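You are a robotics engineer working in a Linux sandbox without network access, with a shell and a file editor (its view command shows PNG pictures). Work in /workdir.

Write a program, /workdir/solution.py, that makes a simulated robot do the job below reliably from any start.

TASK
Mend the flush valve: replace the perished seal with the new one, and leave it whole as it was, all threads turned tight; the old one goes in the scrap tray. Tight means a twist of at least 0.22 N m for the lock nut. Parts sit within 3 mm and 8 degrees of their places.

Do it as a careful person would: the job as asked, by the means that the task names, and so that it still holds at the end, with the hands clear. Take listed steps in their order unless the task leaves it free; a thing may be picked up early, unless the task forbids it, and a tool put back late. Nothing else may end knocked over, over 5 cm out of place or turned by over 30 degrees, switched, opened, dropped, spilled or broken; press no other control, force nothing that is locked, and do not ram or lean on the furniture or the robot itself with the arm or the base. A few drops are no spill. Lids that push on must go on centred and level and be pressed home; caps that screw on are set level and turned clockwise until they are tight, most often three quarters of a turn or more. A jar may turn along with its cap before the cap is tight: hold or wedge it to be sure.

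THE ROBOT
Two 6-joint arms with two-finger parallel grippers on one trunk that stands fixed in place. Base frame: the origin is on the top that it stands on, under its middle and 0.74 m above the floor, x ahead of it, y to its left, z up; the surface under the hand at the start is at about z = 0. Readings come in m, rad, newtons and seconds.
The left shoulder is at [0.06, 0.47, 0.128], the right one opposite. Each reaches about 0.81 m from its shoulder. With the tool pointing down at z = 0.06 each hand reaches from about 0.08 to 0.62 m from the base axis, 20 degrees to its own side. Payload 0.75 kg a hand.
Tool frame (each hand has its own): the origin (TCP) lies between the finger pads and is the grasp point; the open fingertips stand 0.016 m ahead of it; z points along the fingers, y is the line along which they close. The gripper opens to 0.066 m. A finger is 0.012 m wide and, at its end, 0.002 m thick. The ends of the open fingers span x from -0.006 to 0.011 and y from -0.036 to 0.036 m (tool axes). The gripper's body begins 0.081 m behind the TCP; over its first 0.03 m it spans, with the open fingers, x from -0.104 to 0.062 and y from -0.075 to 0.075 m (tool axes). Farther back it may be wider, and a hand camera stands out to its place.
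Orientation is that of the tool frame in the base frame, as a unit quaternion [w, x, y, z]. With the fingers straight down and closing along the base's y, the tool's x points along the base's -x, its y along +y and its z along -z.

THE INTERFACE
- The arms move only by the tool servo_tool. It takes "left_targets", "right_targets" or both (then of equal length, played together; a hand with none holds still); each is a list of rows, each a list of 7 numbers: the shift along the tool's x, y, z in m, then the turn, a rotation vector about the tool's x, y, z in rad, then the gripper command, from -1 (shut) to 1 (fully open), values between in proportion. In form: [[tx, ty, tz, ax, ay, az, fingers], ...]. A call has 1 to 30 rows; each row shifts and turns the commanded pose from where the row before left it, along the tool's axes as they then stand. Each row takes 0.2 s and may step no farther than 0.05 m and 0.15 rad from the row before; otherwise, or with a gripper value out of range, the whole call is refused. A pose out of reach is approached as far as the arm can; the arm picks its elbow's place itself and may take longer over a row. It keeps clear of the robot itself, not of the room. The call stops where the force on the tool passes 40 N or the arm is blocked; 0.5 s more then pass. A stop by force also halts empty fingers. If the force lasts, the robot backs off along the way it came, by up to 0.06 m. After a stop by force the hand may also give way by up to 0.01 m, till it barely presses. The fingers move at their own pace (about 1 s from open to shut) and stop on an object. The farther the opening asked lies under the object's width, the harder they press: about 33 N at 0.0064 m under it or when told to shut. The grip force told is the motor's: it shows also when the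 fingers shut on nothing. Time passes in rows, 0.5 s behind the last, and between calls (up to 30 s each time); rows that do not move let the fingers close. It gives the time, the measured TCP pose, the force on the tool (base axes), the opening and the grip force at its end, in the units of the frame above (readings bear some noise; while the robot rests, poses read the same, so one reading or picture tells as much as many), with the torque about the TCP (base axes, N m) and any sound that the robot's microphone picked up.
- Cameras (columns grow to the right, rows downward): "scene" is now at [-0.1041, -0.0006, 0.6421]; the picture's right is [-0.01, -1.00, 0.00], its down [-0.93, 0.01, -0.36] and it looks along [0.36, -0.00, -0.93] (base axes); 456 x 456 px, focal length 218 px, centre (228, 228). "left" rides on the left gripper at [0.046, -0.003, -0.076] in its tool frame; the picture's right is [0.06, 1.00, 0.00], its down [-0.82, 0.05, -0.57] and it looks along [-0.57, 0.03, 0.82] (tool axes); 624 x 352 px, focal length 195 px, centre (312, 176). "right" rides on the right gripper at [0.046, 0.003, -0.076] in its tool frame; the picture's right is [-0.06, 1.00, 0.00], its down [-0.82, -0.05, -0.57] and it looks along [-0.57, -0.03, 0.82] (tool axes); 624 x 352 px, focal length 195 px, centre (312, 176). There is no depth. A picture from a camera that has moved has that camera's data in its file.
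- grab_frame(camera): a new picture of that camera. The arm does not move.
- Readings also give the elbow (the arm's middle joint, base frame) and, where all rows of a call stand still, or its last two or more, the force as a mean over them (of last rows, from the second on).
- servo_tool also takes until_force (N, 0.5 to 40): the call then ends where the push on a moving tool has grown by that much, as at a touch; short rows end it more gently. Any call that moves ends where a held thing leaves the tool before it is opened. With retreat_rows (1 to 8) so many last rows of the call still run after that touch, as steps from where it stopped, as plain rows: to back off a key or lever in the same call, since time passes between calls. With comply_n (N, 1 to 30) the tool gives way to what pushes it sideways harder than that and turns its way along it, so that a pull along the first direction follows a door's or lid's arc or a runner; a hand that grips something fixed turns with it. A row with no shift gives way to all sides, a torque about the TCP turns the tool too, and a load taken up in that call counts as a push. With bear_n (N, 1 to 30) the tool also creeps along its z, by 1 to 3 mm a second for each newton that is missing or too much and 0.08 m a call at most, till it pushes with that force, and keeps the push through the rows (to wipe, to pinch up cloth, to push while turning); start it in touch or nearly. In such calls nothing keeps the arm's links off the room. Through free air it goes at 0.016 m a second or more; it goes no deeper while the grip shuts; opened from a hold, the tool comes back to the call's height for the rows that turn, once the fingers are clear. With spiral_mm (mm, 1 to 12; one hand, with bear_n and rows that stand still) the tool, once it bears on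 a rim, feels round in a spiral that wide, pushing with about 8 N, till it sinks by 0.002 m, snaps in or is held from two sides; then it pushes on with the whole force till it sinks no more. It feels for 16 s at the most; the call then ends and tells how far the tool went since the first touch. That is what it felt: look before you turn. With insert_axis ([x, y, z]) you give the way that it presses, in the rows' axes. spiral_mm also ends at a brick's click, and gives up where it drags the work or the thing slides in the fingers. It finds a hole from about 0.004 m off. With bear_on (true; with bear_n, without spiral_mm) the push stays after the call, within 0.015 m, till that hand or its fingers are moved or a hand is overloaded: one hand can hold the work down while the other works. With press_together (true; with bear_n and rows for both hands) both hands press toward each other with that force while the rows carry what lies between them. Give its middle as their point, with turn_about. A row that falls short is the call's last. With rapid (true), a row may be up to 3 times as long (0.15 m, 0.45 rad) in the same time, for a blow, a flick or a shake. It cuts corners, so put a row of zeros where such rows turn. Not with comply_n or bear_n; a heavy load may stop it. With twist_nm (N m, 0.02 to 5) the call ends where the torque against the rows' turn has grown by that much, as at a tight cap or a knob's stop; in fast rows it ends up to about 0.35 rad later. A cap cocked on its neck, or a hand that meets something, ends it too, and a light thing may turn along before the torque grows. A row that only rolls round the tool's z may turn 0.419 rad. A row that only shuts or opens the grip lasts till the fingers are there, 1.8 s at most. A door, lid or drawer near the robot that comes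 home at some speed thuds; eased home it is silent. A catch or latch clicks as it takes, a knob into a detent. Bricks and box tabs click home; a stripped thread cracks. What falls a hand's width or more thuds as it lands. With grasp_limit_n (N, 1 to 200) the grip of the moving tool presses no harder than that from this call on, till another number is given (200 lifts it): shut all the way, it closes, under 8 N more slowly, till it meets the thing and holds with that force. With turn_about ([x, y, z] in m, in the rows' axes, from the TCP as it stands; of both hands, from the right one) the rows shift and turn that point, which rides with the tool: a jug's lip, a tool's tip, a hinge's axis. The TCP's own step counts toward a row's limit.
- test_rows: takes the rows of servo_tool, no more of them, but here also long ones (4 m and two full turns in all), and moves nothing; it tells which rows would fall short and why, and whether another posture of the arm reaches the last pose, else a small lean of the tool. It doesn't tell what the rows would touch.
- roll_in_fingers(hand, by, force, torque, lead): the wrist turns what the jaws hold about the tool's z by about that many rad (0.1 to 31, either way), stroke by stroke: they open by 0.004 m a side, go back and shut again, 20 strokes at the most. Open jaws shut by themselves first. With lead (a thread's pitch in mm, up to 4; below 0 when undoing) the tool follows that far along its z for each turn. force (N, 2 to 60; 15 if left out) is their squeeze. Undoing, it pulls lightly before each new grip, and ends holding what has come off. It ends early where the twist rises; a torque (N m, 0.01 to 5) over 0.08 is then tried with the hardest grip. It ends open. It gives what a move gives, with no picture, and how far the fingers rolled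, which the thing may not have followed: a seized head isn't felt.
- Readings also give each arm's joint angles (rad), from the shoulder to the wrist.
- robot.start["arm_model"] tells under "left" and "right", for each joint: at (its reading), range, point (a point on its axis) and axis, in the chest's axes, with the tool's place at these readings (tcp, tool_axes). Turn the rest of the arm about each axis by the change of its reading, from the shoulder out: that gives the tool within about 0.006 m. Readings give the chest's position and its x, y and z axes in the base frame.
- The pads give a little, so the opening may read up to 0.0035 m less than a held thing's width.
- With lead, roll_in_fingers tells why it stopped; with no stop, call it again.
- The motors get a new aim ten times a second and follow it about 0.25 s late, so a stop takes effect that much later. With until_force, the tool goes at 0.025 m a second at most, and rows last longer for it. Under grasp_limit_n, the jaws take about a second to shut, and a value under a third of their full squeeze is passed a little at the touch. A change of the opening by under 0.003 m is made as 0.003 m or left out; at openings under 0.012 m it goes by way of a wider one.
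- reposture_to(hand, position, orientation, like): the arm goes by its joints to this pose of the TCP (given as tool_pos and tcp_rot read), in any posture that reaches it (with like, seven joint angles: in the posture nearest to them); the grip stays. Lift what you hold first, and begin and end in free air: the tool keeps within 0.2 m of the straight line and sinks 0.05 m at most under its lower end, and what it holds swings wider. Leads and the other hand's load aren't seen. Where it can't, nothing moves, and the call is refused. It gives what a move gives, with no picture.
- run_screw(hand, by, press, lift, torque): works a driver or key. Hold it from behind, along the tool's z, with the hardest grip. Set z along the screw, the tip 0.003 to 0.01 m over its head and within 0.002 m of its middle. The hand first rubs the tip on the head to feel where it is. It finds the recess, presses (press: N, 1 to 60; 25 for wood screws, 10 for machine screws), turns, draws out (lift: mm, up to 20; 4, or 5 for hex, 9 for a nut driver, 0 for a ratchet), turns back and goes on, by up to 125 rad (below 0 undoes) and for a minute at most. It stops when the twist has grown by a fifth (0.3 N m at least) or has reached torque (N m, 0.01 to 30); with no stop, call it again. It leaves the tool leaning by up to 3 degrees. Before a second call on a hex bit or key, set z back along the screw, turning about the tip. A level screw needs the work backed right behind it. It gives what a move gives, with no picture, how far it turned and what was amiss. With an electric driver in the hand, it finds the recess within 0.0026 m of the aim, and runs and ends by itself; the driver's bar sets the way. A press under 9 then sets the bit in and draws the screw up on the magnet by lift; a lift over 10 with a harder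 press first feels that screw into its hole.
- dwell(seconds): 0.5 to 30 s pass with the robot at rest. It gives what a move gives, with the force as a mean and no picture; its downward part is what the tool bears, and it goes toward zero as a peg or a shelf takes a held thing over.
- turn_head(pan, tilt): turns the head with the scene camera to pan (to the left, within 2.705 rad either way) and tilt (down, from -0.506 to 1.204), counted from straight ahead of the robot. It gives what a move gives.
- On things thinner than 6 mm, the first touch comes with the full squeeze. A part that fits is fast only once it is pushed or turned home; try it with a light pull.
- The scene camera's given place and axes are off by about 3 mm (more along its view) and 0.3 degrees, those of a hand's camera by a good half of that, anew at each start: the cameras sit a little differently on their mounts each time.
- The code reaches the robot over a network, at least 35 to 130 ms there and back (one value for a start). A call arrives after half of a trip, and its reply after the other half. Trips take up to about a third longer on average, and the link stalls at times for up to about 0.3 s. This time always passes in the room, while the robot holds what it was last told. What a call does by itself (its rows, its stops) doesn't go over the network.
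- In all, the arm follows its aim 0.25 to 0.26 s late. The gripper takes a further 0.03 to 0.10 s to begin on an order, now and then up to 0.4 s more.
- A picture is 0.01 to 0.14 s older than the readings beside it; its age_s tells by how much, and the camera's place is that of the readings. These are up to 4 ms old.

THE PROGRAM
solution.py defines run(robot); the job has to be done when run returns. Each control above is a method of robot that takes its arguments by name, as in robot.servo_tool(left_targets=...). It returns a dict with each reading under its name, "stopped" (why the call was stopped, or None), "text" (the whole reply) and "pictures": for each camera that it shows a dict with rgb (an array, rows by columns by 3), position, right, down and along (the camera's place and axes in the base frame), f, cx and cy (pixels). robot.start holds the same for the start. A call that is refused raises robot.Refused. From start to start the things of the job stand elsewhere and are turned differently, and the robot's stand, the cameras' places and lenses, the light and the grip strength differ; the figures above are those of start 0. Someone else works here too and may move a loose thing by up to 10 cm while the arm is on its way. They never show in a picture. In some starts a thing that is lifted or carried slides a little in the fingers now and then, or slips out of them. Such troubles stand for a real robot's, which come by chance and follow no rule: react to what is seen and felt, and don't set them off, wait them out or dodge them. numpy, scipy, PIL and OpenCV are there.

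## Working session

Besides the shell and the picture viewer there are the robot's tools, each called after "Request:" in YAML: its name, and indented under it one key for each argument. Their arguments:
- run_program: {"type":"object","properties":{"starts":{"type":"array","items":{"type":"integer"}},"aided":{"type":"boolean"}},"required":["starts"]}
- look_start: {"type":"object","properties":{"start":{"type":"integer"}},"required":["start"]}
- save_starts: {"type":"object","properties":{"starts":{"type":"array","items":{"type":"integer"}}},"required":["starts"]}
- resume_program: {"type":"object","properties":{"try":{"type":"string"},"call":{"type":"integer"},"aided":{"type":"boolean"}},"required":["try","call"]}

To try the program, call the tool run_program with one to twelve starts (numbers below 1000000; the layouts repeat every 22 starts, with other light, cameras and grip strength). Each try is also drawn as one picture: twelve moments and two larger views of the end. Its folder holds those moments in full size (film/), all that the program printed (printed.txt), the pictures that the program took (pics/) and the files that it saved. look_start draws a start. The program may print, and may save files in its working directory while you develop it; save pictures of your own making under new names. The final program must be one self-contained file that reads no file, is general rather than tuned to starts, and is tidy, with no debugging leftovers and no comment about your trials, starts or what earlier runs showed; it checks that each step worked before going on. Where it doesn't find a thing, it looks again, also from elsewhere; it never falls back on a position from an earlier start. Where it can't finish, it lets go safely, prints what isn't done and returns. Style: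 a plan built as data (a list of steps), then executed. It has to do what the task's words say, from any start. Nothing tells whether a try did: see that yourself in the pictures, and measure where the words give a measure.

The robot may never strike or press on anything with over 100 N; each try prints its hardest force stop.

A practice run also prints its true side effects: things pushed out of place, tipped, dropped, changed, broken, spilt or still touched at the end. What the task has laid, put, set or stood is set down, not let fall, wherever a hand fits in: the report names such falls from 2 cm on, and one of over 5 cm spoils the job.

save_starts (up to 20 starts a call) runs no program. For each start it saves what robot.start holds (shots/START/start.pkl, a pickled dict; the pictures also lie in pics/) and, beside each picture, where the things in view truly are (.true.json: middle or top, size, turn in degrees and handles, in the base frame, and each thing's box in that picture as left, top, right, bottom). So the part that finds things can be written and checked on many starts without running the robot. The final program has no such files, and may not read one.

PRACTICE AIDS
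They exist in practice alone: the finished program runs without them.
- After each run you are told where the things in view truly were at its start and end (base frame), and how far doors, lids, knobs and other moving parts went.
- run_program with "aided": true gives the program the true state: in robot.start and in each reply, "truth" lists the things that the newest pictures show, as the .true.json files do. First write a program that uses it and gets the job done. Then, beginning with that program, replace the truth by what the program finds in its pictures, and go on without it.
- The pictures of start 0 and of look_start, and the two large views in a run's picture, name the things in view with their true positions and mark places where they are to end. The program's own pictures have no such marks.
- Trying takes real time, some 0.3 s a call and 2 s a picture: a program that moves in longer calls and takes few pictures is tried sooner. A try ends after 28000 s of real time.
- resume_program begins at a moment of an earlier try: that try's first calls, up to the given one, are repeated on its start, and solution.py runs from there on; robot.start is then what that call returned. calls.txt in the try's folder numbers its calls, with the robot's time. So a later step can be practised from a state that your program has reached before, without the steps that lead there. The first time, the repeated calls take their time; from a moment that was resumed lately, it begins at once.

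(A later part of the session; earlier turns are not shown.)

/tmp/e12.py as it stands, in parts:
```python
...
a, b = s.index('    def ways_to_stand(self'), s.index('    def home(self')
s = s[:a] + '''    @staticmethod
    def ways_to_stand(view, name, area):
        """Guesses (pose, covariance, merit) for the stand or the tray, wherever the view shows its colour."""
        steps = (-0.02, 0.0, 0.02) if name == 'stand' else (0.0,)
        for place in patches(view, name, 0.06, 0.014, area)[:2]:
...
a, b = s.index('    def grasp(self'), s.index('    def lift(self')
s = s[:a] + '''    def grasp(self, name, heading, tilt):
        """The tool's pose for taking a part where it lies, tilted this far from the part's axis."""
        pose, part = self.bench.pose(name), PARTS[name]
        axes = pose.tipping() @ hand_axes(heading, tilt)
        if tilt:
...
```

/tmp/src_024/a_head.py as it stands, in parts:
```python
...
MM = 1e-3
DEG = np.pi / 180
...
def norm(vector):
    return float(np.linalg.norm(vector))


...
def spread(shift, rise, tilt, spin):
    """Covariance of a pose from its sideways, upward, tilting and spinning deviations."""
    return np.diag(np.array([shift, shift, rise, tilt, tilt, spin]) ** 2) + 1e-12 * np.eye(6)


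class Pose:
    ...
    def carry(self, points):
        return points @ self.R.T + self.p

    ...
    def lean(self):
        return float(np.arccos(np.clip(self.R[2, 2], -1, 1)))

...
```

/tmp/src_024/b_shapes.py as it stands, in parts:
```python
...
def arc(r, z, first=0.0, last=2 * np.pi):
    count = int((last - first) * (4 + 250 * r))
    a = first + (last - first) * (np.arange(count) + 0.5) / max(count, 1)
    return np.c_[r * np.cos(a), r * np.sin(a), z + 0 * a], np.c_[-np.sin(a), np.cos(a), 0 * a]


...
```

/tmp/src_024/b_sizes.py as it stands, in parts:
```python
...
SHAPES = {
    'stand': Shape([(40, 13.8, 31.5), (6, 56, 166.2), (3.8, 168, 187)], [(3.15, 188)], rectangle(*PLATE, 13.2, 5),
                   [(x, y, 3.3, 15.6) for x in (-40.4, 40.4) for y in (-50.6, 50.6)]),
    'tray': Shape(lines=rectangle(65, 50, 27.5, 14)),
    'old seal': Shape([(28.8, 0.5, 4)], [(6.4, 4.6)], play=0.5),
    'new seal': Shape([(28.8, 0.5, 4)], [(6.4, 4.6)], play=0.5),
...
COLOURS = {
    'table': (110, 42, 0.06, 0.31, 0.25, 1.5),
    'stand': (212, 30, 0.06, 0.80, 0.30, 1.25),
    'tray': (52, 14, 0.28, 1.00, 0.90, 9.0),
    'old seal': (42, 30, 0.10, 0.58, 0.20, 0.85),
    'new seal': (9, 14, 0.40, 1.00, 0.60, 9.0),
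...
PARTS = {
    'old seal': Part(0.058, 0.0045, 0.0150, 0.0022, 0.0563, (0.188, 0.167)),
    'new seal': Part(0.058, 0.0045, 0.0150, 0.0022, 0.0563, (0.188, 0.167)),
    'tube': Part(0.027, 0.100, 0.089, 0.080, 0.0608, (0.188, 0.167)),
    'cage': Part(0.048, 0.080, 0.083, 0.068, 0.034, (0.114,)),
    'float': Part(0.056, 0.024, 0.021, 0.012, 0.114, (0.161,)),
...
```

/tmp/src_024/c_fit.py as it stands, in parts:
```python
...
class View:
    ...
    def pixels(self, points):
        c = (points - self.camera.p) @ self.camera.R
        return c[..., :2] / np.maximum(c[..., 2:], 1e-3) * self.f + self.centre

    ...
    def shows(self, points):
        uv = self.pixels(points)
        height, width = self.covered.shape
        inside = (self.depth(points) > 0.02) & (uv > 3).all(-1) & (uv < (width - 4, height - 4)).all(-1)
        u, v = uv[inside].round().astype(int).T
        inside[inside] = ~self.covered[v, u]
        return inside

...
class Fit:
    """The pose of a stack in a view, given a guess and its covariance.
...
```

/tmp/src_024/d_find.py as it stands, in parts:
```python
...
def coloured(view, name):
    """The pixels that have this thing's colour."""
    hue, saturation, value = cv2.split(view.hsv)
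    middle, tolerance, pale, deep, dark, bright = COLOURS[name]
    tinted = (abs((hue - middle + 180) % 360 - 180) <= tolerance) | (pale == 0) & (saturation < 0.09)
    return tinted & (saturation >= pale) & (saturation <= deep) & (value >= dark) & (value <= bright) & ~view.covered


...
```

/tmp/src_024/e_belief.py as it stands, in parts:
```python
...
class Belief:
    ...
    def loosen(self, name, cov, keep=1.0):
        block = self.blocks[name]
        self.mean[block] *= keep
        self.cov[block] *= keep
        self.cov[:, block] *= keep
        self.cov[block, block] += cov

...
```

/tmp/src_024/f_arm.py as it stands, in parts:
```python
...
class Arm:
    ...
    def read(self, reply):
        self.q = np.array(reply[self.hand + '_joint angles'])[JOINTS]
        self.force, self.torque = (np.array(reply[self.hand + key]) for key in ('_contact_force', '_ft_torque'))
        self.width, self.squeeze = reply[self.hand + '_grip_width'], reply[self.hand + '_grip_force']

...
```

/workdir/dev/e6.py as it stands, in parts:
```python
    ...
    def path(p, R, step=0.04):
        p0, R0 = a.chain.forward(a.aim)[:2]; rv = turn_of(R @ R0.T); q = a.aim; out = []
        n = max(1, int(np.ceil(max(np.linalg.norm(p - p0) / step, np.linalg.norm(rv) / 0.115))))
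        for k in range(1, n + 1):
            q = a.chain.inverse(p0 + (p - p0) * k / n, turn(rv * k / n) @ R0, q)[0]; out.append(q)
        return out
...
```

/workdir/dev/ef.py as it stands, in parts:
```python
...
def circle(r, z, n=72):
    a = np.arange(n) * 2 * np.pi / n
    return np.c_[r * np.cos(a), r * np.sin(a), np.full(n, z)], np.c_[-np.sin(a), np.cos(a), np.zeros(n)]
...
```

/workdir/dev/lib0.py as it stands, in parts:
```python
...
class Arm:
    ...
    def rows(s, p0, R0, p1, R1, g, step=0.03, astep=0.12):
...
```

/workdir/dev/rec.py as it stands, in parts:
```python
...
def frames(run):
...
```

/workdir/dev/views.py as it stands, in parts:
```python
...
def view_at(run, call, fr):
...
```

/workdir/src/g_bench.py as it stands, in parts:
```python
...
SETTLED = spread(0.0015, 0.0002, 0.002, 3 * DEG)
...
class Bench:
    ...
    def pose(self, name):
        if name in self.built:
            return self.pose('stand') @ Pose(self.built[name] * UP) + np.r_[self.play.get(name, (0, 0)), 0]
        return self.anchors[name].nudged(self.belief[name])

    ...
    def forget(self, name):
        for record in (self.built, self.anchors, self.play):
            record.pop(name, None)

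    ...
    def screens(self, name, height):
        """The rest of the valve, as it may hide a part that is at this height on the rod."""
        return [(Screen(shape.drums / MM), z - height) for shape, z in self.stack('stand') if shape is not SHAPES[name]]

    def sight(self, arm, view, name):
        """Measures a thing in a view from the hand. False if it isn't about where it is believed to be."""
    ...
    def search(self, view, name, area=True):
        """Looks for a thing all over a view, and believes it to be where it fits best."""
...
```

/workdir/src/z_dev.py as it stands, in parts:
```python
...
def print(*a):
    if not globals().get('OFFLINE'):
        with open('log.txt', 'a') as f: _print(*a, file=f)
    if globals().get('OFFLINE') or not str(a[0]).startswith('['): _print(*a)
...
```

```bash
cd /workdir && awk '/STEP 14 /,/gauge nut/' runs/024_start452/log.txt; cat dev/summ.py
```

```text
[366 -1s] STEP 14 screw the nut on tight real 1705 offsets [ 1.3 -0.4 12.2  3.5 16.2 21.8]
[367 495s]   move [ 257.9 -253.1   64.5] miss [0.6 1.  3.2] F [ 4.6  5.3 -0.1] 
[368 -1s]   sight nut True ov1.00 sh0.46 su0 n87 moved [0.3 0.1 0.2] [ 258.1 -253.    -0. ] y136 t0.1 
[369 496s]   move [ 258.1 -253.1   44.5] miss [0.7 2.  0.1] F [ 1.  -0.1  2.3] 
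[370 -1s]   sight nut True ov0.98 sh0.45 su3 n88 moved [-0.3  0.3 -0.1] [ 258.  -252.9   -0. ] y136 t0.1 
[371 498s]   move [ 258.  -253.    19.5] miss [ 0.9  0.5 -0.4] F [0.6 1.6 2.1] 
[372 -1s]   sight nut True ov1.00 sh0.46 su4 n88 moved [-0.3 -0.5 -0.3] [ 257.9 -253.    -0. ] y136 t0.2 
[374 499s]   settle 2 calls [ 1.2  1.  -0.1] -> [-0.3  0.5 -0.1] lean [-2.3  6.5  7.6]
[375 501s]   take nut tilt 0 w 0.0299 gf 32.4 F [1.1 1.9 0.6] T [-4. 10. -7.]
[376 503s]   move [ 258.1 -252.2   49.4] miss [-0.  -0.3 -1.2] F [ 1.  -1.5 -4.8] foot 28.8
[377 -1s]   load nut ov0.99 sh0.61 su1 n67 grip [-0.3 -0.1 19.9] [0.3 0.1] [ 258.2 -252.3   28.3] y135 t0.3 
[378 509s]   move [ 133.  -143.4  230.2] miss [ 1.4 -1.1 -1.1] F [-0.1 -6.6 -4.3] foot 209.2
[379 -1s]   load nut ov1.00 sh0.70 su1 n67 grip [-0.4  0.1 20.2] [0.7 0.4] [ 134.8 -145.   209. ] y0 t1.0 
[379 -1s]   sight stand True ov0.94 sh0.66 su5 n285 moved [0.2 0.3 0.7] [130.5 -98.4   0.4] y-0 t0.2 
[380 511s]   move [131.1 -98.5 230.5] miss [ 0.3 -3.6 -0.6] F [-1.7 -6.6 -3.8] foot 209.8
[381 512s]   move [131.  -98.4 213.5] miss [1.2 1.2 0.4] F [0.7 0.8 3.2] foot 193.7
[382 -1s]   load nut ov1.00 sh0.60 su1 n67 grip [-0.3  0.  20. ] [0.4 0.3] [132.4 -97.1 193.9] y-0 t0.6 
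[383 513s]   move [131.1 -98.5 212.3] miss [-0.6 -1.6 -0.6] F [ 0.  -1.3  0.8] foot 191.8
[384 514s]   move [131.1 -98.5 212.3] miss [1.1 2.  3.1] F [-1.5 -5.2 -3.4] foot 195.4
[385 514s]   move [131.1 -98.5 212.3] miss [ 0.4 -0.5 -2.5] F [1.2 5.7 3.4] foot 189.9
[386 515s]   move [131.1 -98.5 212.3] miss [-0.6 -1.5 -1.6] F [-0.2  0.  -3.8] foot 190.8
[388 517s]   settle 6 calls [1.2 1.4 1.5] -> [ 0.6  0.2 -1. ] lean [ 3.5 -2.6  3.1]
[389 518s]   move* [131.  -98.5 200.8] miss [0.8 1.1 7.6] F [ 1.2  1.2 10.4] foot 188.4
[390 520s]   move* [130.2 -98.7 200.8] miss [-0.9  0.3  7.3] F [ 1.  -1.4 14.9] foot 188.2
[391 522s]   move* [131.3 -99.7 200.8] miss [-1.4  2.7  7.2] F [-0.7  1.3 13.8] foot 188.1
[392 523s]   move* [132.4 -99.3 200.8] miss [0.9 2.  7.6] F [-1.2  1.6 15.6] foot 188.4
[393 525s]   move* [ 129.9 -100.5  200.8] miss [-0.1  1.7  6.6] F [1.6 2.9 7.8] foot 187.5
[394 526s]   move* [ 132.1 -100.9  200.8] miss [0.1 2.6 7. ] F [-0.3  0.7 13.9] foot 187.8
[395 528s]   move* [130.6 -99.4 200.8] miss [1.3 3.  6.8] F [ 1.3  0.3 15.4] foot 187.7
[396 530s]   move* [ 129.6 -102.4  200.8] miss [0.8 1.9 7. ] F [ 1.6  0.3 13.9] foot 187.8
[397 531s]   move* [ 131.7 -100.2  200.8] miss [-0.6  1.8  6.5] F [-1.4  1.4 13.8] foot 187.3
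[398 533s]   move* [129.4 -99.9 200.8] miss [-1.6  2.7  6.8] F [ 0.2  1.9 13.7] foot 187.6
[399 534s]   move* [ 132.5 -102.5  200.8] miss [0.2 1.8 7.3] F [-2.3 -0.1 15. ] foot 188.2
[400 536s]   move* [131.8 -98.9 200.8] miss [1.6 2.2 7.5] F [ 0.4  0.8 13.9] foot 188.3
[401 537s]   move* [ 128.7 -101.6  200.8] miss [0.2 1.  7. ] F [ 0.3  0.7 16.1] foot 187.9
[402 539s]   move* [ 132.5 -100.5  200.8] miss [1.7 1.8 7. ] F [ 0.9  1.8 13. ] foot 187.9
[403 541s]   move* [128.7 -98.5 200.8] miss [1.4 0.7 6.5] F [ 1.7  2.  15.7] foot 187.4
[404 542s]   move* [ 129.5 -101.8  200.8] miss [1.2 2.8 2.3] F [-0.4  2.1  3.2] foot 183.2
[406 544s]   move [130.6 -99.4 221.4] miss [0.  2.3 1. ] F [-1.6 -3.1 -3.8] 
[407 -1s]   sight stand True ov0.94 sh0.57 su5 n457 moved [-0.4  0.7 -0.5] [130.3 -97.9   0.3] y-0 t0.2 
[407 -1s]   gauge nut True ov1.00 sh0.54 su2 n87 z 183.2 -> 181.7 
# summ.py RUNPREFIX: near misses of each try
import sys,glob,re
for d in sorted(glob.glob('/workdir/runs/%s*'%sys.argv[1])):
    L=open(d+'/log.txt').read().split('\n'); step=0; out=[]; hits={}; low=[]; tw=[]; fz={}; nstroke={}; gz={}
    for l in L:
        m=re.search(r'STEP (\d+)',l)
        if m: step=int(m[1])
        if l.startswith('While') or 'Traceback' in l: out.append('%d:%s'%(step,l.split(': ',1)[-1]))
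        if 'SOUND' in l: out.append('%d:%s'%(step,l.split('SOUND')[1].strip()))
        if 'STOPPED' in l and 'torque grew' not in l: out.append('%d:STOP %s'%(step,l.split('):')[1][:40]))
        m=re.search(r'move\*? \[.*miss \[(.*)\] F \[(.*)\] (foot (.*))?',l)
        if m:
            miss=[float(x) for x in m[1].split()]; F=[float(x) for x in m[2].split()]
            if abs(F[2])>abs(fz.get(step,0)): fz[step]=F[2]
            if 'move*' in l and m[4] and step>=9 and miss[2]>4 and float(m[4])>100: hits[step]=hits.get(step,0)+1
        m=re.search(r'(sight|load|gauge) ([a-z ]+?) (True |False )?ov([\d.]+) sh[\d.]+ su(\d+)',l)
        if m and (m[3]=='False ' or float(m[4])<.72 and m[1]!='sight'): low.append('%d:%s %s %s'%(step,m[1],m[2],m[4]))
        m=re.search(r'roll 0.020 .* T \[(.*)\] w',l)
        if m: tw.append(float(m[1].split()[2]))
        if 'take nut' in l: nstroke[step]=nstroke.get(step,0)+1
    print(d.split('_')[-1],'takes',list(nstroke.values()),'pecks',hits,'Fz',{k:v for k,v in fz.items() if abs(v)>16},'twist',sorted(tw)[-2:] if tw else None,len(tw),low,out)
```

```bash
cd /workdir && cat dev/rec.py | head -40; cat dev/raw.py; cat > /tmp/t442.py <<'E'
exec(open('/workdir/dev/views.py').read())
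run='024_start442'
fr=frames(run)
print(type(fr), list(fr)[:5] if isinstance(fr,dict) else fr[0])
E
python3 /tmp/t442.py
```

```text
# recorded runs: frames with camera data and truth
import pickle, glob, json, sys, os, time, zlib
for f in sorted(glob.glob('/workdir/src/[a-y]*.py')): exec(open(f).read())
np.set_printoptions(precision=2, suppress=True, linewidth=220)
TN = {'nut': 'lock nut', 'head': 'valve head', 'float': 'half-flush float', 'cage': 'valve cage', 'tube': 'lift tube', 'old seal': 'perished seal', 'new seal': 'new seal', 'stand': 'flush valve stand', 'tray': 'scrap tray'}
def frames(run):
    d = pickle.load(open('/workdir/runs/%s/rec.pkl' % run, 'rb'))
    files = [f for f in sorted(glob.glob('/workdir/runs/%s/pics/*.png' % run)) if not os.path.basename(f).startswith('000')]
    grabs = [(i + 1, kw['camera'], r) for i, (n, kw, r) in enumerate(d['log']) if n == 'grab_frame']
    out = {}
    for (call, cam, r), f in zip(grabs, files):
        assert cam in f, (call, cam, f)
        out[call] = dict(cam=cam, file=f, pic=r['pictures'][cam], truth={t['name']: t for t in r.get('truth') or [] if 'centre' in t}, reply=r)
    return out
def picture(fr): return dict(fr['pic'], rgb=cv2.imread(fr['file'])[..., ::-1].copy())
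# raw.py RUN:CALL[:NAME] ... -> montage of the raw frames, true place circled
import sys; args=sys.argv[1:]; sys.argv=['x']
exec(open('/workdir/dev/views.py').read())
tiles=[]
for a in args:
    run,c,*name=a.split(':'); c=int(c); fr=frames(run)[c]; job,arm,v=view_at(run,c,fr); im=cv2.imread(fr['file'])
    for n in name:
        cv2.circle(im,tuple(v.pixels(true_pose(fr['truth'][TN[n]]).p).round().astype(int)),25,(0,0,255),1)
    t=np.zeros((456,624,3),np.uint8); t[:im.shape[0],:im.shape[1]]=im; cv2.putText(t,a,(5,450),0,.5,(0,255,255)); tiles.append(t)
while len(tiles)%3: tiles.append(tiles[0]*0)
cv2.imwrite('/tmp/show.png',np.vstack([np.hstack(tiles[i:i+3]) for i in range(0,len(tiles),3)]))
<class 'dict'> [2, 4, 6, 8, 10]
```

```bash
cd /workdir && nproc && cat > dev/tints.py <<'E'
# tints.py RUN...: colour on the sample ring at each gauge
import sys,re; args=sys.argv[1:]; sys.argv=['x']
exec(open('/workdir/dev/views.py').read())
for run in args:
    fr=frames(run); rows={}
    for l in open('/workdir/runs/%s/log.txt'%run):
        m=re.match(r'\[(\d+) .*gauge ([a-z ]+) (True|False) .* z ([\d.]+) -> ([\d.]+)',l)
        if not m: continue
        c=int(m[1]); name=m[2]
        job,arm,v=view_at(run,c,fr[c]); b=job.bench
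        b.forget(name); b.built[name]=float(m[5])*MM; b.belief.loosen('stand',SETTLED)
        if not b.sight(arm,v,'stand'): continue
        sh=SHAPES[name]
        fit=Fit(v,[(sh,0.0),*b.screens(name,b.built[name])],b.pose(name),spread(sh.play+0.0003,0.002,0.006,0.05))
        pts=fit.pose.carry(arc((sh.drums[-1,0]+sh.rims[0,0])/2,PARTS[name].waist)[0])
        u,w=v.pixels(pts[v.shows(pts)]).round().astype(int).T
        if not len(u): continue
        rows.setdefault(name,[]).append((coloured(v,name)[w,u].mean(),c,*np.median(v.hsv[w,u],0)))
    print(run,' | '.join('%s %.2f@%d h%.0f s%.2f v%.2f'%(n,*min(r)) for n,r in rows.items()),flush=True)
E
export OMP_NUM_THREADS=1 OPENBLAS_NUM_THREADS=1
ls runs | grep -E '^(017|023|024)' | xargs -P 4 -n 3 python3 dev/tints.py 2>&1 | sort
```

```text
2
                            ~~^^^
                            ~~^^^
                            ~~^^^
                            ~~^^^
    job,arm,v=view_at(run,c,fr[c]); b=job.bench
    job,arm,v=view_at(run,c,fr[c]); b=job.bench
    job,arm,v=view_at(run,c,fr[c]); b=job.bench
    job,arm,v=view_at(run,c,fr[c]); b=job.bench
  File "/workdir/dev/tints.py", line 10, in <module>
  File "/workdir/dev/tints.py", line 10, in <module>
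  File "/workdir/dev/tints.py", line 10, in <module>
  File "/workdir/dev/tints.py", line 10, in <module>
023_start318 nut 0.90@422 h34 s0.11 v0.27 | new seal 0.83@277 h7 s0.75 v1.37 | tube 0.68@305 h44 s0.23 v0.67 | cage 1.00@330 h41 s0.15 v1.13 | float 0.66@356 h212 s0.62 v0.81 | head 0.87@380 h124 s0.48 v0.76
023_start319 nut 0.80@26 h32 s0.11 v0.30 | new seal 0.85@250 h6 s0.77 v1.40 | tube 0.83@278 h43 s0.23 v0.84 | cage 0.96@305 h37 s0.18 v1.03 | float 0.67@328 h212 s0.63 v0.75 | head 0.87@348 h124 s0.50 v0.67
023_start320 nut 1.00@20 h53 s0.08 v0.41 | new seal 0.83@272 h8 s0.71 v1.26 | tube 0.93@306 h48 s0.18 v0.97 | cage 1.00@330 h44 s0.13 v1.13 | float 0.67@352 h208 s0.58 v0.90 | head 0.89@374 h125 s0.47 v0.83
023_start321 nut 0.66@442 h25 s0.12 v0.28 | new seal 0.81@258 h6 s0.76 v1.30 | tube 1.00@286 h46 s0.16 v1.21 | cage 0.98@308 h43 s0.12 v1.23 | float 0.67@330 h212 s0.60 v0.93 | head 0.87@352 h124 s0.47 v0.84
023_start322 nut 0.85@392 h35 s0.08 v0.22 | new seal 0.83@264 h7 s0.72 v1.35 | tube 0.78@288 h48 s0.21 v0.74 | cage 0.96@308 h41 s0.16 v0.95 | float 0.69@333 h212 s0.59 v0.72 | head 0.87@354 h124 s0.54 v0.64
023_start323 nut 0.90@445 h34 s0.10 v0.23 | new seal 0.85@252 h8 s0.71 v1.29 | tube 0.78@282 h47 s0.21 v0.83 | cage 1.00@306 h44 s0.17 v0.93 | float 0.67@329 h212 s0.53 v0.68 | head 0.85@353 h123 s0.53 v0.64
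023_start324 nut 0.66@384 h33 s0.12 v0.24 | new seal 0.83@252 h7 s0.70 v1.37 | tube 0.83@281 h47 s0.20 v0.85 | cage 1.00@303 h40 s0.18 v0.89 | float 0.69@327 h212 s0.59 v0.64 | head 0.70@348 h123 s0.54 v0.50
023_start325 nut 0.88@427 h38 s0.11 v0.27 | new seal 0.81@251 h7 s0.74 v1.25 | tube 1.00@280 h47 s0.16 v1.04 | cage 1.00@304 h44 s0.12 v1.16 | float 0.67@325 h210 s0.59 v1.19 | head 0.85@353 h125 s0.48 v0.77
023_start326 nut 1.00@15 h32 s0.05 v0.27 | new seal 0.83@249 h8 s0.70 v1.32 | tube 0.83@274 h47 s0.20 v0.75 | cage 0.96@297 h41 s0.16 v1.00 | float 0.66@321 h211 s0.56 v0.70 | head 0.87@341 h125 s0.51 v0.63
023_start327 nut 1.00@16 h46 s0.07 v0.36 | new seal 0.81@269 h8 s0.72 v1.25 | tube 1.00@297 h55 s0.16 v0.97 | cage 0.98@320 h52 s0.12 v1.08 | float 0.67@342 h210 s0.53 v0.89 | head 0.87@361 h125 s0.47 v0.77
023_start328 nut 1.00@19 h47 s0.06 v0.36 | new seal 0.83@258 h7 s0.73 v1.34 | tube 0.95@287 h43 s0.19 v1.02 | cage 1.00@309 h35 s0.14 v1.16 | float 0.66@331 h211 s0.59 v0.88 | head 0.87@352 h126 s0.50 v0.78
023_start329 nut 0.98@403 h23 s0.09 v0.24 | new seal 0.81@242 h7 s0.72 v1.34 | tube 0.98@267 h51 s0.17 v0.93 | cage 1.00@295 h44 s0.13 v0.97 | float 0.66@317 h213 s0.60 v0.73 | head 0.87@337 h123 s0.45 v0.74
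024_start440 nut 0.95@15 h39 s0.09 v0.42 | new seal 0.81@249 h7 s0.71 v1.34 | tube 0.88@276 h47 s0.20 v0.82 | cage 1.00@299 h49 s0.15 v0.97 | float 0.67@324 h211 s0.57 v0.70 | head 0.87@348 h125 s0.55 v0.59
024_start441 nut 0.68@66 h38 s0.12 v0.21 | new seal 0.85@249 h7 s0.73 v1.46 | tube 0.76@277 h42 s0.23 v0.83 | cage 0.93@299 h38 s0.17 v0.91 | float 0.67@322 h213 s0.63 v0.66 | head 0.80@344 h123 s0.54 v0.58
024_start442 nut 0.24@366 h38 s0.16 v0.27 | new seal 0.81@257 h9 s0.69 v1.29 | tube 0.76@283 h52 s0.22 v0.73 | cage 0.98@303 h47 s0.17 v0.93 | float 0.67@325 h211 s0.52 v0.67 | head 0.80@345 h120 s0.55 v0.52
024_start443 nut 0.90@412 h38 s0.12 v0.32 | new seal 0.83@246 h8 s0.72 v1.35 | tube 0.98@274 h47 s0.16 v1.09 | cage 0.98@300 h46 s0.11 v1.18 | float 0.67@321 h211 s0.57 v0.90 | head 0.87@344 h123 s0.47 v0.79
024_start444 nut 0.56@377 h41 s0.14 v0.22 | new seal 0.83@244 h8 s0.69 v1.39 | tube 0.80@272 h50 s0.20 v0.74 | cage 0.96@297 h49 s0.16 v0.94 | float 0.67@319 h211 s0.56 v0.65 | head 0.83@340 h121 s0.53 v0.53
024_start445 nut 0.51@413 h27 s0.14 v0.19 | new seal 0.85@243 h7 s0.74 v1.43 | tube 0.78@293 h41 s0.22 v0.79 | cage 0.87@318 h36 s0.17 v0.92 | float 0.64@338 h213 s0.62 v0.67 | head 0.78@362 h123 s0.55 v0.58
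024_start446 nut 0.90@59 h45 s0.09 v0.23 | new seal 0.85@239 h7 s0.72 v1.40 | tube 0.88@263 h43 s0.20 v0.85 | cage 0.96@285 h40 s0.17 v0.95 | float 0.67@304 h212 s0.60 v0.68 | head 0.74@326 h124 s0.56 v0.52
024_start447 nut 0.98@73 h42 s0.09 v0.25 | new seal 0.83@243 h7 s0.72 v1.34 | tube 0.78@275 h46 s0.22 v0.72 | cage 1.00@300 h39 s0.17 v1.01 | float 0.66@320 h212 s0.59 v0.68 | head 0.87@342 h124 s0.51 v0.63
024_start448 nut 0.98@393 h55 s0.08 v0.25 | new seal 0.87@243 h8 s0.70 v1.36 | tube 0.80@272 h49 s0.21 v0.75 | cage 0.96@298 h45 s0.17 v1.00 | float 0.64@317 h210 s0.57 v0.70 | head 0.87@338 h124 s0.53 v0.53
024_start449 nut 0.80@68 h35 s0.11 v0.22 | new seal 0.83@247 h7 s0.74 v1.44 | tube 0.78@272 h42 s0.23 v0.63 | cage 0.96@294 h39 s0.18 v0.93 | float 0.67@316 h213 s0.58 v0.66 | head 0.67@339 h124 s0.52 v0.52
024_start452 nut 0.54@444 h29 s0.13 v0.28 | new seal 0.79@263 h7 s0.73 v1.25 | tube 0.98@296 h43 s0.19 v0.88 | cage 0.98@320 h43 s0.12 v1.06 | float 0.67@345 h212 s0.62 v0.82 | head 0.89@366 h123 s0.49 v0.72
024_start460 nut 0.80@396 h37 s0.11 v0.29 | new seal 0.81@259 h7 s0.73 v1.20 | tube 0.98@292 h47 s0.18 v1.02 | cage 0.98@315 h43 s0.12 v1.13 | float 0.66@339 h210 s0.59 v0.88 | head 0.87@361 h124 s0.47 v0.79
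KeyError: 14
KeyError: 14
KeyError: 15
KeyError: 15
Traceback (most recent call last):
Traceback (most recent call last):
Traceback (most recent call last):
Traceback (most recent call last):
```

```bash
cd /workdir && python3 dev/raw.py 024_start442:366 024_start442:409 024_start442:432
```

```text
(no output)
```

View /tmp/show.png

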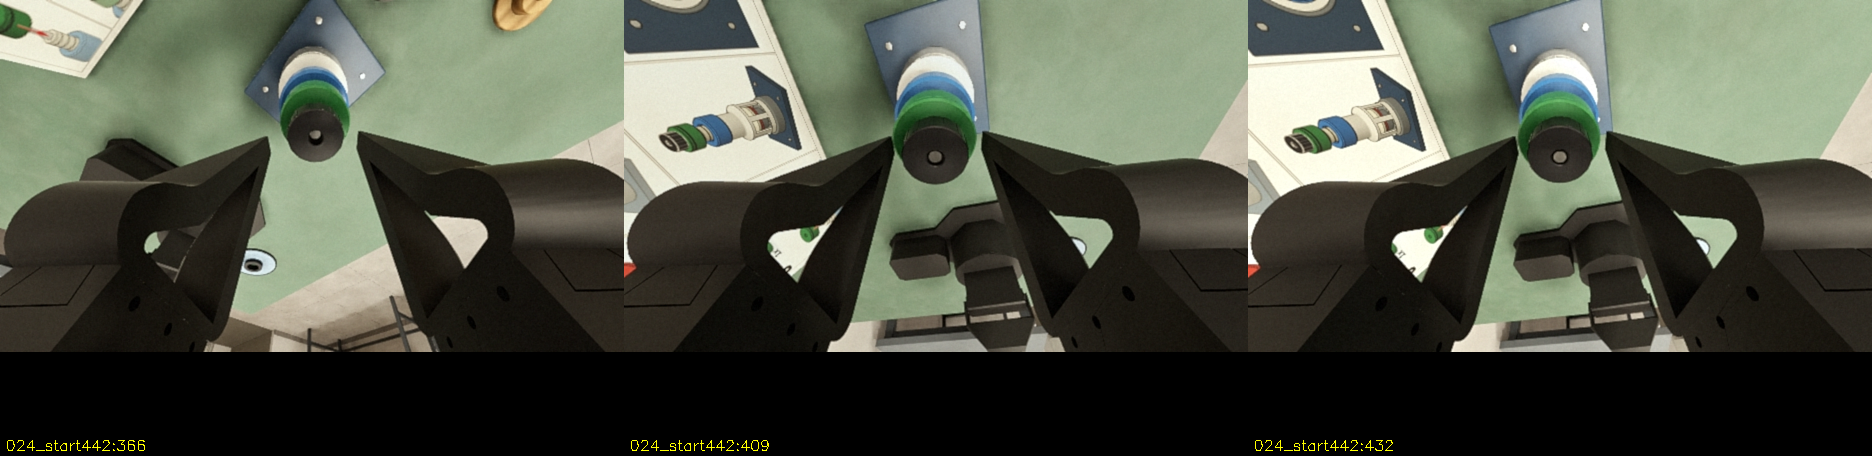

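```bash
cd /workdir && ls -lt dev | head -40; for f in dev/tsearch.py dev/search*.py; do [ -f $f ] && echo "== $f" && cat $f; done; grep -l "search nut" runs/*/log.txt | head -40
```

```text
total 196
-rw-r--r-- 1 agent agent  1104 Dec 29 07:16 tints.py
-rw-r--r-- 1 agent agent  1514 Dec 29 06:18 summ.py
-rw-r--r-- 1 agent agent   806 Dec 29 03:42 snap.py
-rw-r--r-- 1 agent agent   210 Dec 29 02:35 ed.py
-rw-r--r-- 1 agent agent  1504 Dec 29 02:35 drop2.py
-rw-r--r-- 1 agent agent  1312 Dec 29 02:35 drop1.py
-rw-r--r-- 1 agent agent  1071 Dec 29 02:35 drop.py
-rw-r--r-- 1 agent agent  1841 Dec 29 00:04 ts.py
-rw-r--r-- 1 agent agent 11547 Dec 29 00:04 mock.py
-rw-r--r-- 1 agent agent  1206 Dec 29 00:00 fev.py
-rw-r--r-- 1 agent agent  2091 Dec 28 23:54 fcol.py
-rw-r--r-- 1 agent agent  1236 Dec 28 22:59 trod.py
-rw-r--r-- 1 agent agent   666 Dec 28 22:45 dbg.py
-rw-r--r-- 1 agent agent   529 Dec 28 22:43 loads.py
-rw-r--r-- 1 agent agent  1456 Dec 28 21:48 views.py
-rw-r--r-- 1 agent agent   846 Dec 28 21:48 tune.py
-rw-r--r-- 1 agent agent  1010 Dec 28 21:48 tsearch.py
-rw-r--r-- 1 agent agent   957 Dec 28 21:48 tp.py
-rw-r--r-- 1 agent agent  1164 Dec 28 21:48 show.py
-rw-r--r-- 1 agent agent  1115 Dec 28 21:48 rec.py
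-rw-r--r-- 1 agent agent   703 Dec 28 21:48 raw.py
-rw-r--r-- 1 agent agent   728 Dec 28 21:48 mont.py
-rw-r--r-- 1 agent agent  3839 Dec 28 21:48 lib1.py
-rw-r--r-- 1 agent agent  2522 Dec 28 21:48 lib0.py
-rw-r--r-- 1 agent agent   470 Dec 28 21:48 lenient.py
-rw-r--r-- 1 agent agent  1163 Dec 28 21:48 kin.py
-rw-r--r-- 1 agent agent  2284 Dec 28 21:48 jd.py
-rw-r--r-- 1 agent agent  2380 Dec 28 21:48 h.py
-rw-r--r-- 1 agent agent  4875 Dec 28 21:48 fingers.py
-rw-r--r-- 1 agent agent  8961 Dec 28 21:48 ef.py
-rw-r--r-- 1 agent agent  2206 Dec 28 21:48 e6.py
-rw-r--r-- 1 agent agent  4477 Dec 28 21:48 e5.py
-rw-r--r-- 1 agent agent   644 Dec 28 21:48 e4.py
-rw-r--r-- 1 agent agent  1329 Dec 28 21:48 e3.py
-rw-r--r-- 1 agent agent   773 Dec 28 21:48 e2.py
-rw-r--r-- 1 agent agent  1222 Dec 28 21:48 e1.py
-rw-r--r-- 1 agent agent   824 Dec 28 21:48 colstat.py
-rw-r--r-- 1 agent agent   822 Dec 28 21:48 col2.py
-rw-r--r-- 1 agent agent  2555 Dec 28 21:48 cases.py
== dev/tsearch.py
# search over all recorded scene frames and far hand frames
import sys; args=sys.argv[1:]; sys.argv=['x']
exec(open('/workdir/dev/views.py').read())
from collections import Counter
C=Counter()
for d in sorted(glob.glob('/workdir/runs/'+args[0])):
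    run=os.path.basename(d); F=frames(run); L=open(d+'/log.txt').read()
    for c,fr in F.items():
        if fr['cam']!='scene' and '[%d -1s]   search'%c not in L or c<10: continue
        for k in PARTS:
            t=fr['truth'].get(TN[k])
            if not t or t['foot_top_z'][0]>0.03 or k=='old seal' and t['centre'][1]>.12: continue
            job,arm,v=view_at(run,c,fr); b=job.bench; T=true_pose(t); b.forget(k)
            if not v.shows(T.p[None]).all(): continue
            ok=b.search(v,k); e=norm(b.pose(k).p-T.p) if ok else None
            res='miss' if not ok else 'ok' if e<.018 else 'WRONG'; C[k,fr['cam']=='scene',res]+=1
            if res!='ok': print(run,c,fr['cam'],k,res,T.p*1e3,b.pose(k).p*1e3 if ok else '')
print(sorted(C.items()))
runs/014_start105/log.txt
runs/015_start0/log.txt
runs/015_start12/log.txt
runs/015_start16/log.txt
runs/015_start3/log.txt
runs/015_start5/log.txt
runs/015_start8/log.txt
runs/016_start0/log.txt
runs/016_start12/log.txt
runs/016_start16/log.txt
runs/016_start3/log.txt
runs/016_start5/log.txt
runs/016_start8/log.txt
runs/017_start231/log.txt
runs/018_start1/log.txt
runs/018_start10/log.txt
runs/018_start19/log.txt
runs/018_start4/log.txt
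runs/021_start2/log.txt
runs/023_start329/log.txt
runs/024_start442/log.txt
```

```bash
cd /workdir && python3 dev/summ.py 023; python3 dev/summ.py 024
```

```text
start318 takes [11, 9] pecks {9: 1} Fz {} twist [49.0, 50.0] 4 [] []
start319 takes [8, 9] pecks {9: 1} Fz {} twist [47.0, 64.0] 2 [] []
start320 takes [9, 9] pecks {10: 3, 11: 1, 13: 1} Fz {13: 17.6} twist [52.0, 54.0] 5 [] []
start321 takes [9, 9] pecks {14: 3} Fz {} twist [53.0, 54.0] 4 [] []
start322 takes [8, 9] pecks {} Fz {} twist [62.0, 62.0] 3 ['3:sight stand 0.67', '3:sight stand 0.37'] ['3:the stand is not where it was.']
start323 takes [8, 9] pecks {13: 1, 14: 8} Fz {14: 16.3} twist [70.0, 71.0] 3 [] []
start324 takes [9, 9] pecks {12: 1} Fz {} twist [50.0, 57.0] 3 [] []
start325 takes [9, 9] pecks {14: 1} Fz {} twist [51.0, 54.0] 4 [] []
start326 takes [8, 9] pecks {9: 1, 12: 1, 14: 1} Fz {} twist [49.0, 56.0] 4 ['11:sight cage 0.03'] []
start327 takes [9, 9] pecks {} Fz {} twist [66.0, 70.0] 4 [] ['6:STOP  the held thing left the tool; the comma', '6:the cage slipped out of the fingers.']
start328 takes [9, 9] pecks {14: 1} Fz {3: 17.7, 5: 16.4} twist [52.0, 54.0] 3 [] []
start329 takes [9, 10] pecks {14: 1} Fz {} twist [66.0, 68.0] 3 ['14:sight nut 0.00'] []
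start440 takes [8, 9] pecks {13: 2} Fz {13: 18.3} twist [72.0, 78.0] 3 [] []
start441 takes [8, 9] pecks {} Fz {5: 18.1} twist [66.0, 67.0] 3 [] []
start442 takes [9, 9] pecks {10: 1} Fz {} twist [50.0, 53.0] 9 ['14:sight nut 0.00', '14:gauge nut 0.95', '14:gauge nut 0.90', '14:gauge nut 0.99'] ['14:the nut is not home.', '14:the nut is not on the rod.', '14:the nut is not on the rod.']
start443 takes [8, 9] pecks {} Fz {} twist [51.0, 54.0] 3 [] []
start444 takes [8, 9] pecks {} Fz {} twist [50.0, 50.0] 4 [] []
start445 takes [8, 9] pecks {} Fz {} twist [55.0, 61.0] 3 [] ['10:STOP  the held thing left the tool; the comma', '10:the tube slipped out of the fingers.']
start446 takes [8, 9] pecks {} Fz {} twist [48.0, 50.0] 3 [] []
start447 takes [8, 9] pecks {} Fz {} twist [49.0, 51.0] 4 [] []
start448 takes [8, 9] pecks {14: 2} Fz {5: 19.7} twist [53.0, 56.0] 3 [] []
start449 takes [8, 9] pecks {13: 2} Fz {13: 20.1} twist [59.0, 64.0] 3 [] []
start452 takes [9, 9] pecks {10: 2, 14: 15} Fz {14: 16.1} twist [56.0, 56.0] 4 [] []
start460 takes [9, 9] pecks {14: 2} Fz {5: 18.9} twist [52.0, 62.0] 3 ['8:load old seal 0.71'] []
```

```bash
cd /workdir && export OMP_NUM_THREADS=1 OPENBLAS_NUM_THREADS=1 && cat > dev/tsearch2.py <<'E'
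# tsearch2.py RUNGLOB PART: search for a parked part in the scene frames, old against new colours
import sys; args=sys.argv[1:]; sys.argv=['x']
exec(open('/workdir/dev/views.py').read())
from collections import Counter
C=Counter(); k=args[1]; SETS=eval(args[2])
for d in sorted(glob.glob('/workdir/runs/'+args[0])):
    run=os.path.basename(d)
    try: F=frames(run)
    except Exception: continue
    late=[c for c,fr in F.items() if fr['cam']=='scene' and c>100]
    far=[c for c,fr in F.items() if fr['cam']=='right' and 105<c<200][::9]
    for c in late[:1]+far:
        fr=F[c]
        try: job,arm,v=view_at(run,c,fr)
        except Exception: continue
        if k not in job.bench.anchors: continue
        T=job.bench.pose(k)
        if not v.shows(T.p[None]).all(): continue
        res=[]
        for i,col in enumerate(SETS):
            COLOURS[k]=col; job,arm,v=view_at(run,c,fr); b=job.bench; b.forget(k)
            ok=b.search(v,k); e=norm(b.pose(k).p-T.p) if ok else None
            res.append('miss' if not ok else 'ok' if e<.018 else 'WRONG'); C[fr['cam'],i,res[-1]]+=1
        if len(set(res))>1: print(run,c,fr['cam'],res,flush=True)
print(sorted(C.items()))
E
(timeout 550 python3 dev/tsearch2.py '023*' nut '[(0,180,0,.14,.1,.85),(35,50,0,.24,.08,.85),(0,180,0,.19,.08,.6)]' > /tmp/a.txt 2>&1 &
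timeout 550 python3 dev/tsearch2.py '024*' nut '[(0,180,0,.14,.1,.85),(35,50,0,.24,.08,.85),(0,180,0,.19,.08,.6)]' > /tmp/b.txt 2>&1; wait); cat /tmp/a.txt /tmp/b.txt
```

```text
023_start318 221 scene ['ok', 'ok', 'WRONG']
023_start320 206 scene ['WRONG', 'ok', 'WRONG']
023_start321 201 scene ['ok', 'WRONG', 'WRONG']
023_start323 194 scene ['ok', 'WRONG', 'WRONG']
023_start324 194 scene ['WRONG', 'ok', 'WRONG']
023_start325 198 scene ['ok', 'WRONG', 'WRONG']
023_start325 179 right ['ok', 'ok', 'WRONG']
023_start327 209 scene ['ok', 'ok', 'WRONG']
023_start328 203 scene ['ok', 'ok', 'WRONG']
[(('right', 0, 'WRONG'), 1), (('right', 0, 'ok'), 5), (('right', 1, 'WRONG'), 1), (('right', 1, 'ok'), 5), (('right', 2, 'WRONG'), 2), (('right', 2, 'ok'), 4), (('scene', 0, 'WRONG'), 5), (('scene', 0, 'ok'), 7), (('scene', 1, 'WRONG'), 6), (('scene', 1, 'ok'), 6), (('scene', 2, 'WRONG'), 11), (('scene', 2, 'ok'), 1)]
024_start442 177 right ['WRONG', 'WRONG', 'miss']
024_start443 131 right ['ok', 'ok', 'WRONG']
024_start443 153 right ['ok', 'ok', 'WRONG']
024_start444 153 right ['ok', 'ok', 'WRONG']
024_start446 182 scene ['ok', 'ok', 'WRONG']
024_start446 152 right ['ok', 'ok', 'WRONG']
024_start446 174 right ['WRONG', 'miss', 'miss']
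024_start448 183 scene ['WRONG', 'WRONG', 'ok']
024_start449 190 scene ['ok', 'ok', 'WRONG']
024_start452 202 scene ['ok', 'ok', 'WRONG']
024_start452 181 right ['ok', 'ok', 'WRONG']
024_start460 199 scene ['ok', 'WRONG', 'WRONG']
024_start460 157 right ['ok', 'ok', 'miss']
024_start460 180 right ['ok', 'ok', 'WRONG']
[(('right', 0, 'WRONG'), 5), (('right', 0, 'ok'), 9), (('right', 1, 'WRONG'), 4), (('right', 1, 'miss'), 1), (('right', 1, 'ok'), 9), (('right', 2, 'WRONG'), 9), (('right', 2, 'miss'), 3), (('right', 2, 'ok'), 2), (('scene', 0, 'WRONG'), 8), (('scene', 0, 'ok'), 4), (('scene', 1, 'WRONG'), 9), (('scene', 1, 'ok'), 3), (('scene', 2, 'WRONG'), 11), (('scene', 2, 'ok'), 1)]
```

```bash
cd /workdir && export OMP_NUM_THREADS=1 OPENBLAS_NUM_THREADS=1 && cat > dev/tsearch3.py <<'E'
# tsearch3.py RUNGLOB PART [show]: search for a parked part; pictures of the wrong finds
import sys; args=sys.argv[1:]; sys.argv=['x']
exec(open('/workdir/dev/views.py').read())
from collections import Counter
C=Counter(); k=args[1]; tiles=[]
for d in sorted(glob.glob('/workdir/runs/'+args[0])):
    run=os.path.basename(d)
    try: F=frames(run)
    except Exception: continue
    late=[c for c,fr in F.items() if fr['cam']=='scene' and c>100]
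    far=[c for c,fr in F.items() if fr['cam']=='right' and 105<c<200][::9]
    for c in late[:1]+far:
        fr=F[c]
        try: job,arm,v=view_at(run,c,fr)
        except Exception: continue
        if k not in job.bench.anchors: continue
        T=job.bench.pose(k)
        if not v.shows(T.p[None]).all(): continue
        b=job.bench; b.forget(k); b.__dict__.pop('debug',None)
        ok=b.search(v,k); e=norm(b.pose(k).p-T.p) if ok else None
        res='miss' if not ok else 'ok' if e<.018 else 'WRONG'; C[fr['cam'],res]+=1
        print(run,c,fr['cam'],res,np.array(b.__dict__.get('debug',())),'lean %.0f'%(b.pose(k).lean()/DEG) if ok else '', 'hidden' if not v.shows(T.p[None]).all() else '',flush=True)
        if res!='ok':
            im=cv2.imread(fr['file']); cv2.circle(im,tuple(v.pixels(T.p).round().astype(int)),14,(0,255,0),1)
            if ok: cv2.circle(im,tuple(v.pixels(b.pose(k).p).round().astype(int)),14,(0,0,255),1)
            t=np.zeros((456,624,3),np.uint8); t[:im.shape[0],:im.shape[1]]=im; cv2.putText(t,'%s:%d'%(run,c),(5,450),0,.5,(0,255,255)); tiles.append(t)
print(sorted(C.items()))
tiles=tiles[:9]
while len(tiles)%3 or not tiles: tiles.append(np.zeros((456,624,3),np.uint8))
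cv2.imwrite(args[2] if len(args)>2 else '/tmp/show.png',np.vstack([np.hstack(tiles[i:i+3]) for i in range(0,len(tiles),3)]))
E
(timeout 550 python3 dev/tsearch3.py '023*' nut /tmp/s1.png > /tmp/a.txt 2>&1 &
timeout 550 python3 dev/tsearch3.py '024*' nut /tmp/s2.png > /tmp/b.txt 2>&1; wait); cat /tmp/a.txt /tmp/b.txt
```

```text
023_start318 221 scene ok [ 1.94  0.97  0.62  0.61 87.  ] lean 0 
023_start319 191 scene ok [ 1.95  0.95  0.75  0.73 55.  ] lean 88 
023_start319 110 right ok [ 1.97  1.    0.45  0.78 47.  ] lean 0 
023_start320 206 scene WRONG [ 1.94  1.    0.77  0.69 55.  ] lean 94 
023_start320 182 right ok [ 2.01  1.    0.69  0.76 31.  ] lean 0 
023_start321 201 scene ok [ 1.72  0.87  0.64  0.54 87.  ] lean 88 
023_start321 180 right WRONG [ 2.16  1.    0.81  0.72 87.  ] lean 0 
023_start322 208 scene WRONG [ 1.91  1.    0.67  0.72 55.  ] lean 91 
023_start323 194 scene ok [ 1.86  0.93  0.63  0.71 55.  ] lean 88 
023_start324 194 scene WRONG [ 1.97  0.91  0.82  0.74 55.  ] lean 87 
023_start324 132 right ok [ 2.05  0.99  0.72  0.67 83.  ] lean 0 
023_start325 198 scene ok [ 1.89  1.    0.74  0.49 87.  ] lean 0 
023_start325 179 right ok [ 2.17  1.    0.85  0.71 87.  ] lean 0 
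023_start326 191 scene WRONG [ 1.96  0.94  0.83  0.73 49.  ] lean 88 
023_start326 110 right ok [ 2.02  1.    0.53  0.78 53.  ] lean 0 
023_start327 209 scene ok [ 2.09  1.    0.93  0.59 87.  ] lean 0 
023_start328 203 scene ok [ 2.07  1.    0.92  0.57 87.  ] lean 0 
023_start329 190 scene WRONG [ 2.01  1.    0.82  0.56 87.  ] lean 0 
[(('right', 'WRONG'), 1), (('right', 'ok'), 5), (('scene', 'WRONG'), 5), (('scene', 'ok'), 7)]
024_start440 194 scene WRONG [ 2.01  1.    0.86  0.73 43.  ] lean 91 
024_start440 110 right ok [ 1.96  0.98  0.45  0.79 47.  ] lean 0 
024_start441 192 scene WRONG [ 1.93  0.95  0.79  0.69 55.  ] lean 89 
024_start442 198 scene WRONG [ 1.93  0.96  0.72  0.72 55.  ] lean 87 
024_start442 177 right WRONG [ 2.15  1.    0.77  0.72 87.  ] lean 0 
024_start442 196 right WRONG [ 2.02  0.96  0.7   0.92 24.  ] lean 36 
024_start443 189 scene WRONG [ 1.7   1.    0.69  0.46 87.  ] lean 56 
024_start443 131 right ok [ 2.09  1.    0.87  0.68 55.  ] lean 0 
024_start443 153 right ok [ 2.01  1.    0.85  0.64 40.  ] lean 0 
024_start444 183 scene WRONG [ 1.93  0.95  0.88  0.67 55.  ] lean 86 
024_start444 153 right ok [ 2.    1.    0.92  0.55 64.  ] lean 0 
024_start445 186 scene WRONG [ 1.94  0.95  0.73  0.74 55.  ] lean 87 
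024_start446 182 scene ok [ 1.94  0.95  0.87  0.67 55.  ] lean 88 
024_start446 152 right ok [ 2.01  1.    0.83  0.65 45.  ] lean 0 
024_start446 174 right WRONG [ 1.77  0.89  0.65  0.57 88.  ] lean 41 
024_start447 186 scene WRONG [ 1.99  0.96  0.75  0.77 53.  ] lean 91 
024_start447 106 right ok [ 1.99  0.98  0.54  0.79 43.  ] lean 0 
024_start448 183 scene WRONG [ 2.04  0.98  0.7   0.84 51.  ] lean 89 
024_start448 153 right WRONG [ 1.43  0.76  0.25  0.53 87.  ] lean 98 
024_start448 175 right WRONG [ 1.28  0.97  0.57  0.35 58.  ] lean 74 
024_start449 190 scene ok [ 1.92  0.91  0.82  0.69 55.  ] lean 88 
024_start452 202 scene ok [ 2.08  1.    0.91  0.59 87.  ] lean 0 
024_start452 181 right ok [ 2.13  1.    0.72  0.73 87.  ] lean 0 
024_start460 199 scene ok [ 1.88  0.92  0.67  0.55 87.  ] lean 0 
024_start460 157 right ok [ 1.96  1.    0.72  0.66 44.  ] lean 0 
024_start460 180 right ok [ 2.15  1.    0.77  0.74 87.  ] lean 0 
[(('right', 'WRONG'), 5), (('right', 'ok'), 9), (('scene', 'WRONG'), 8), (('scene', 'ok'), 4)]
```

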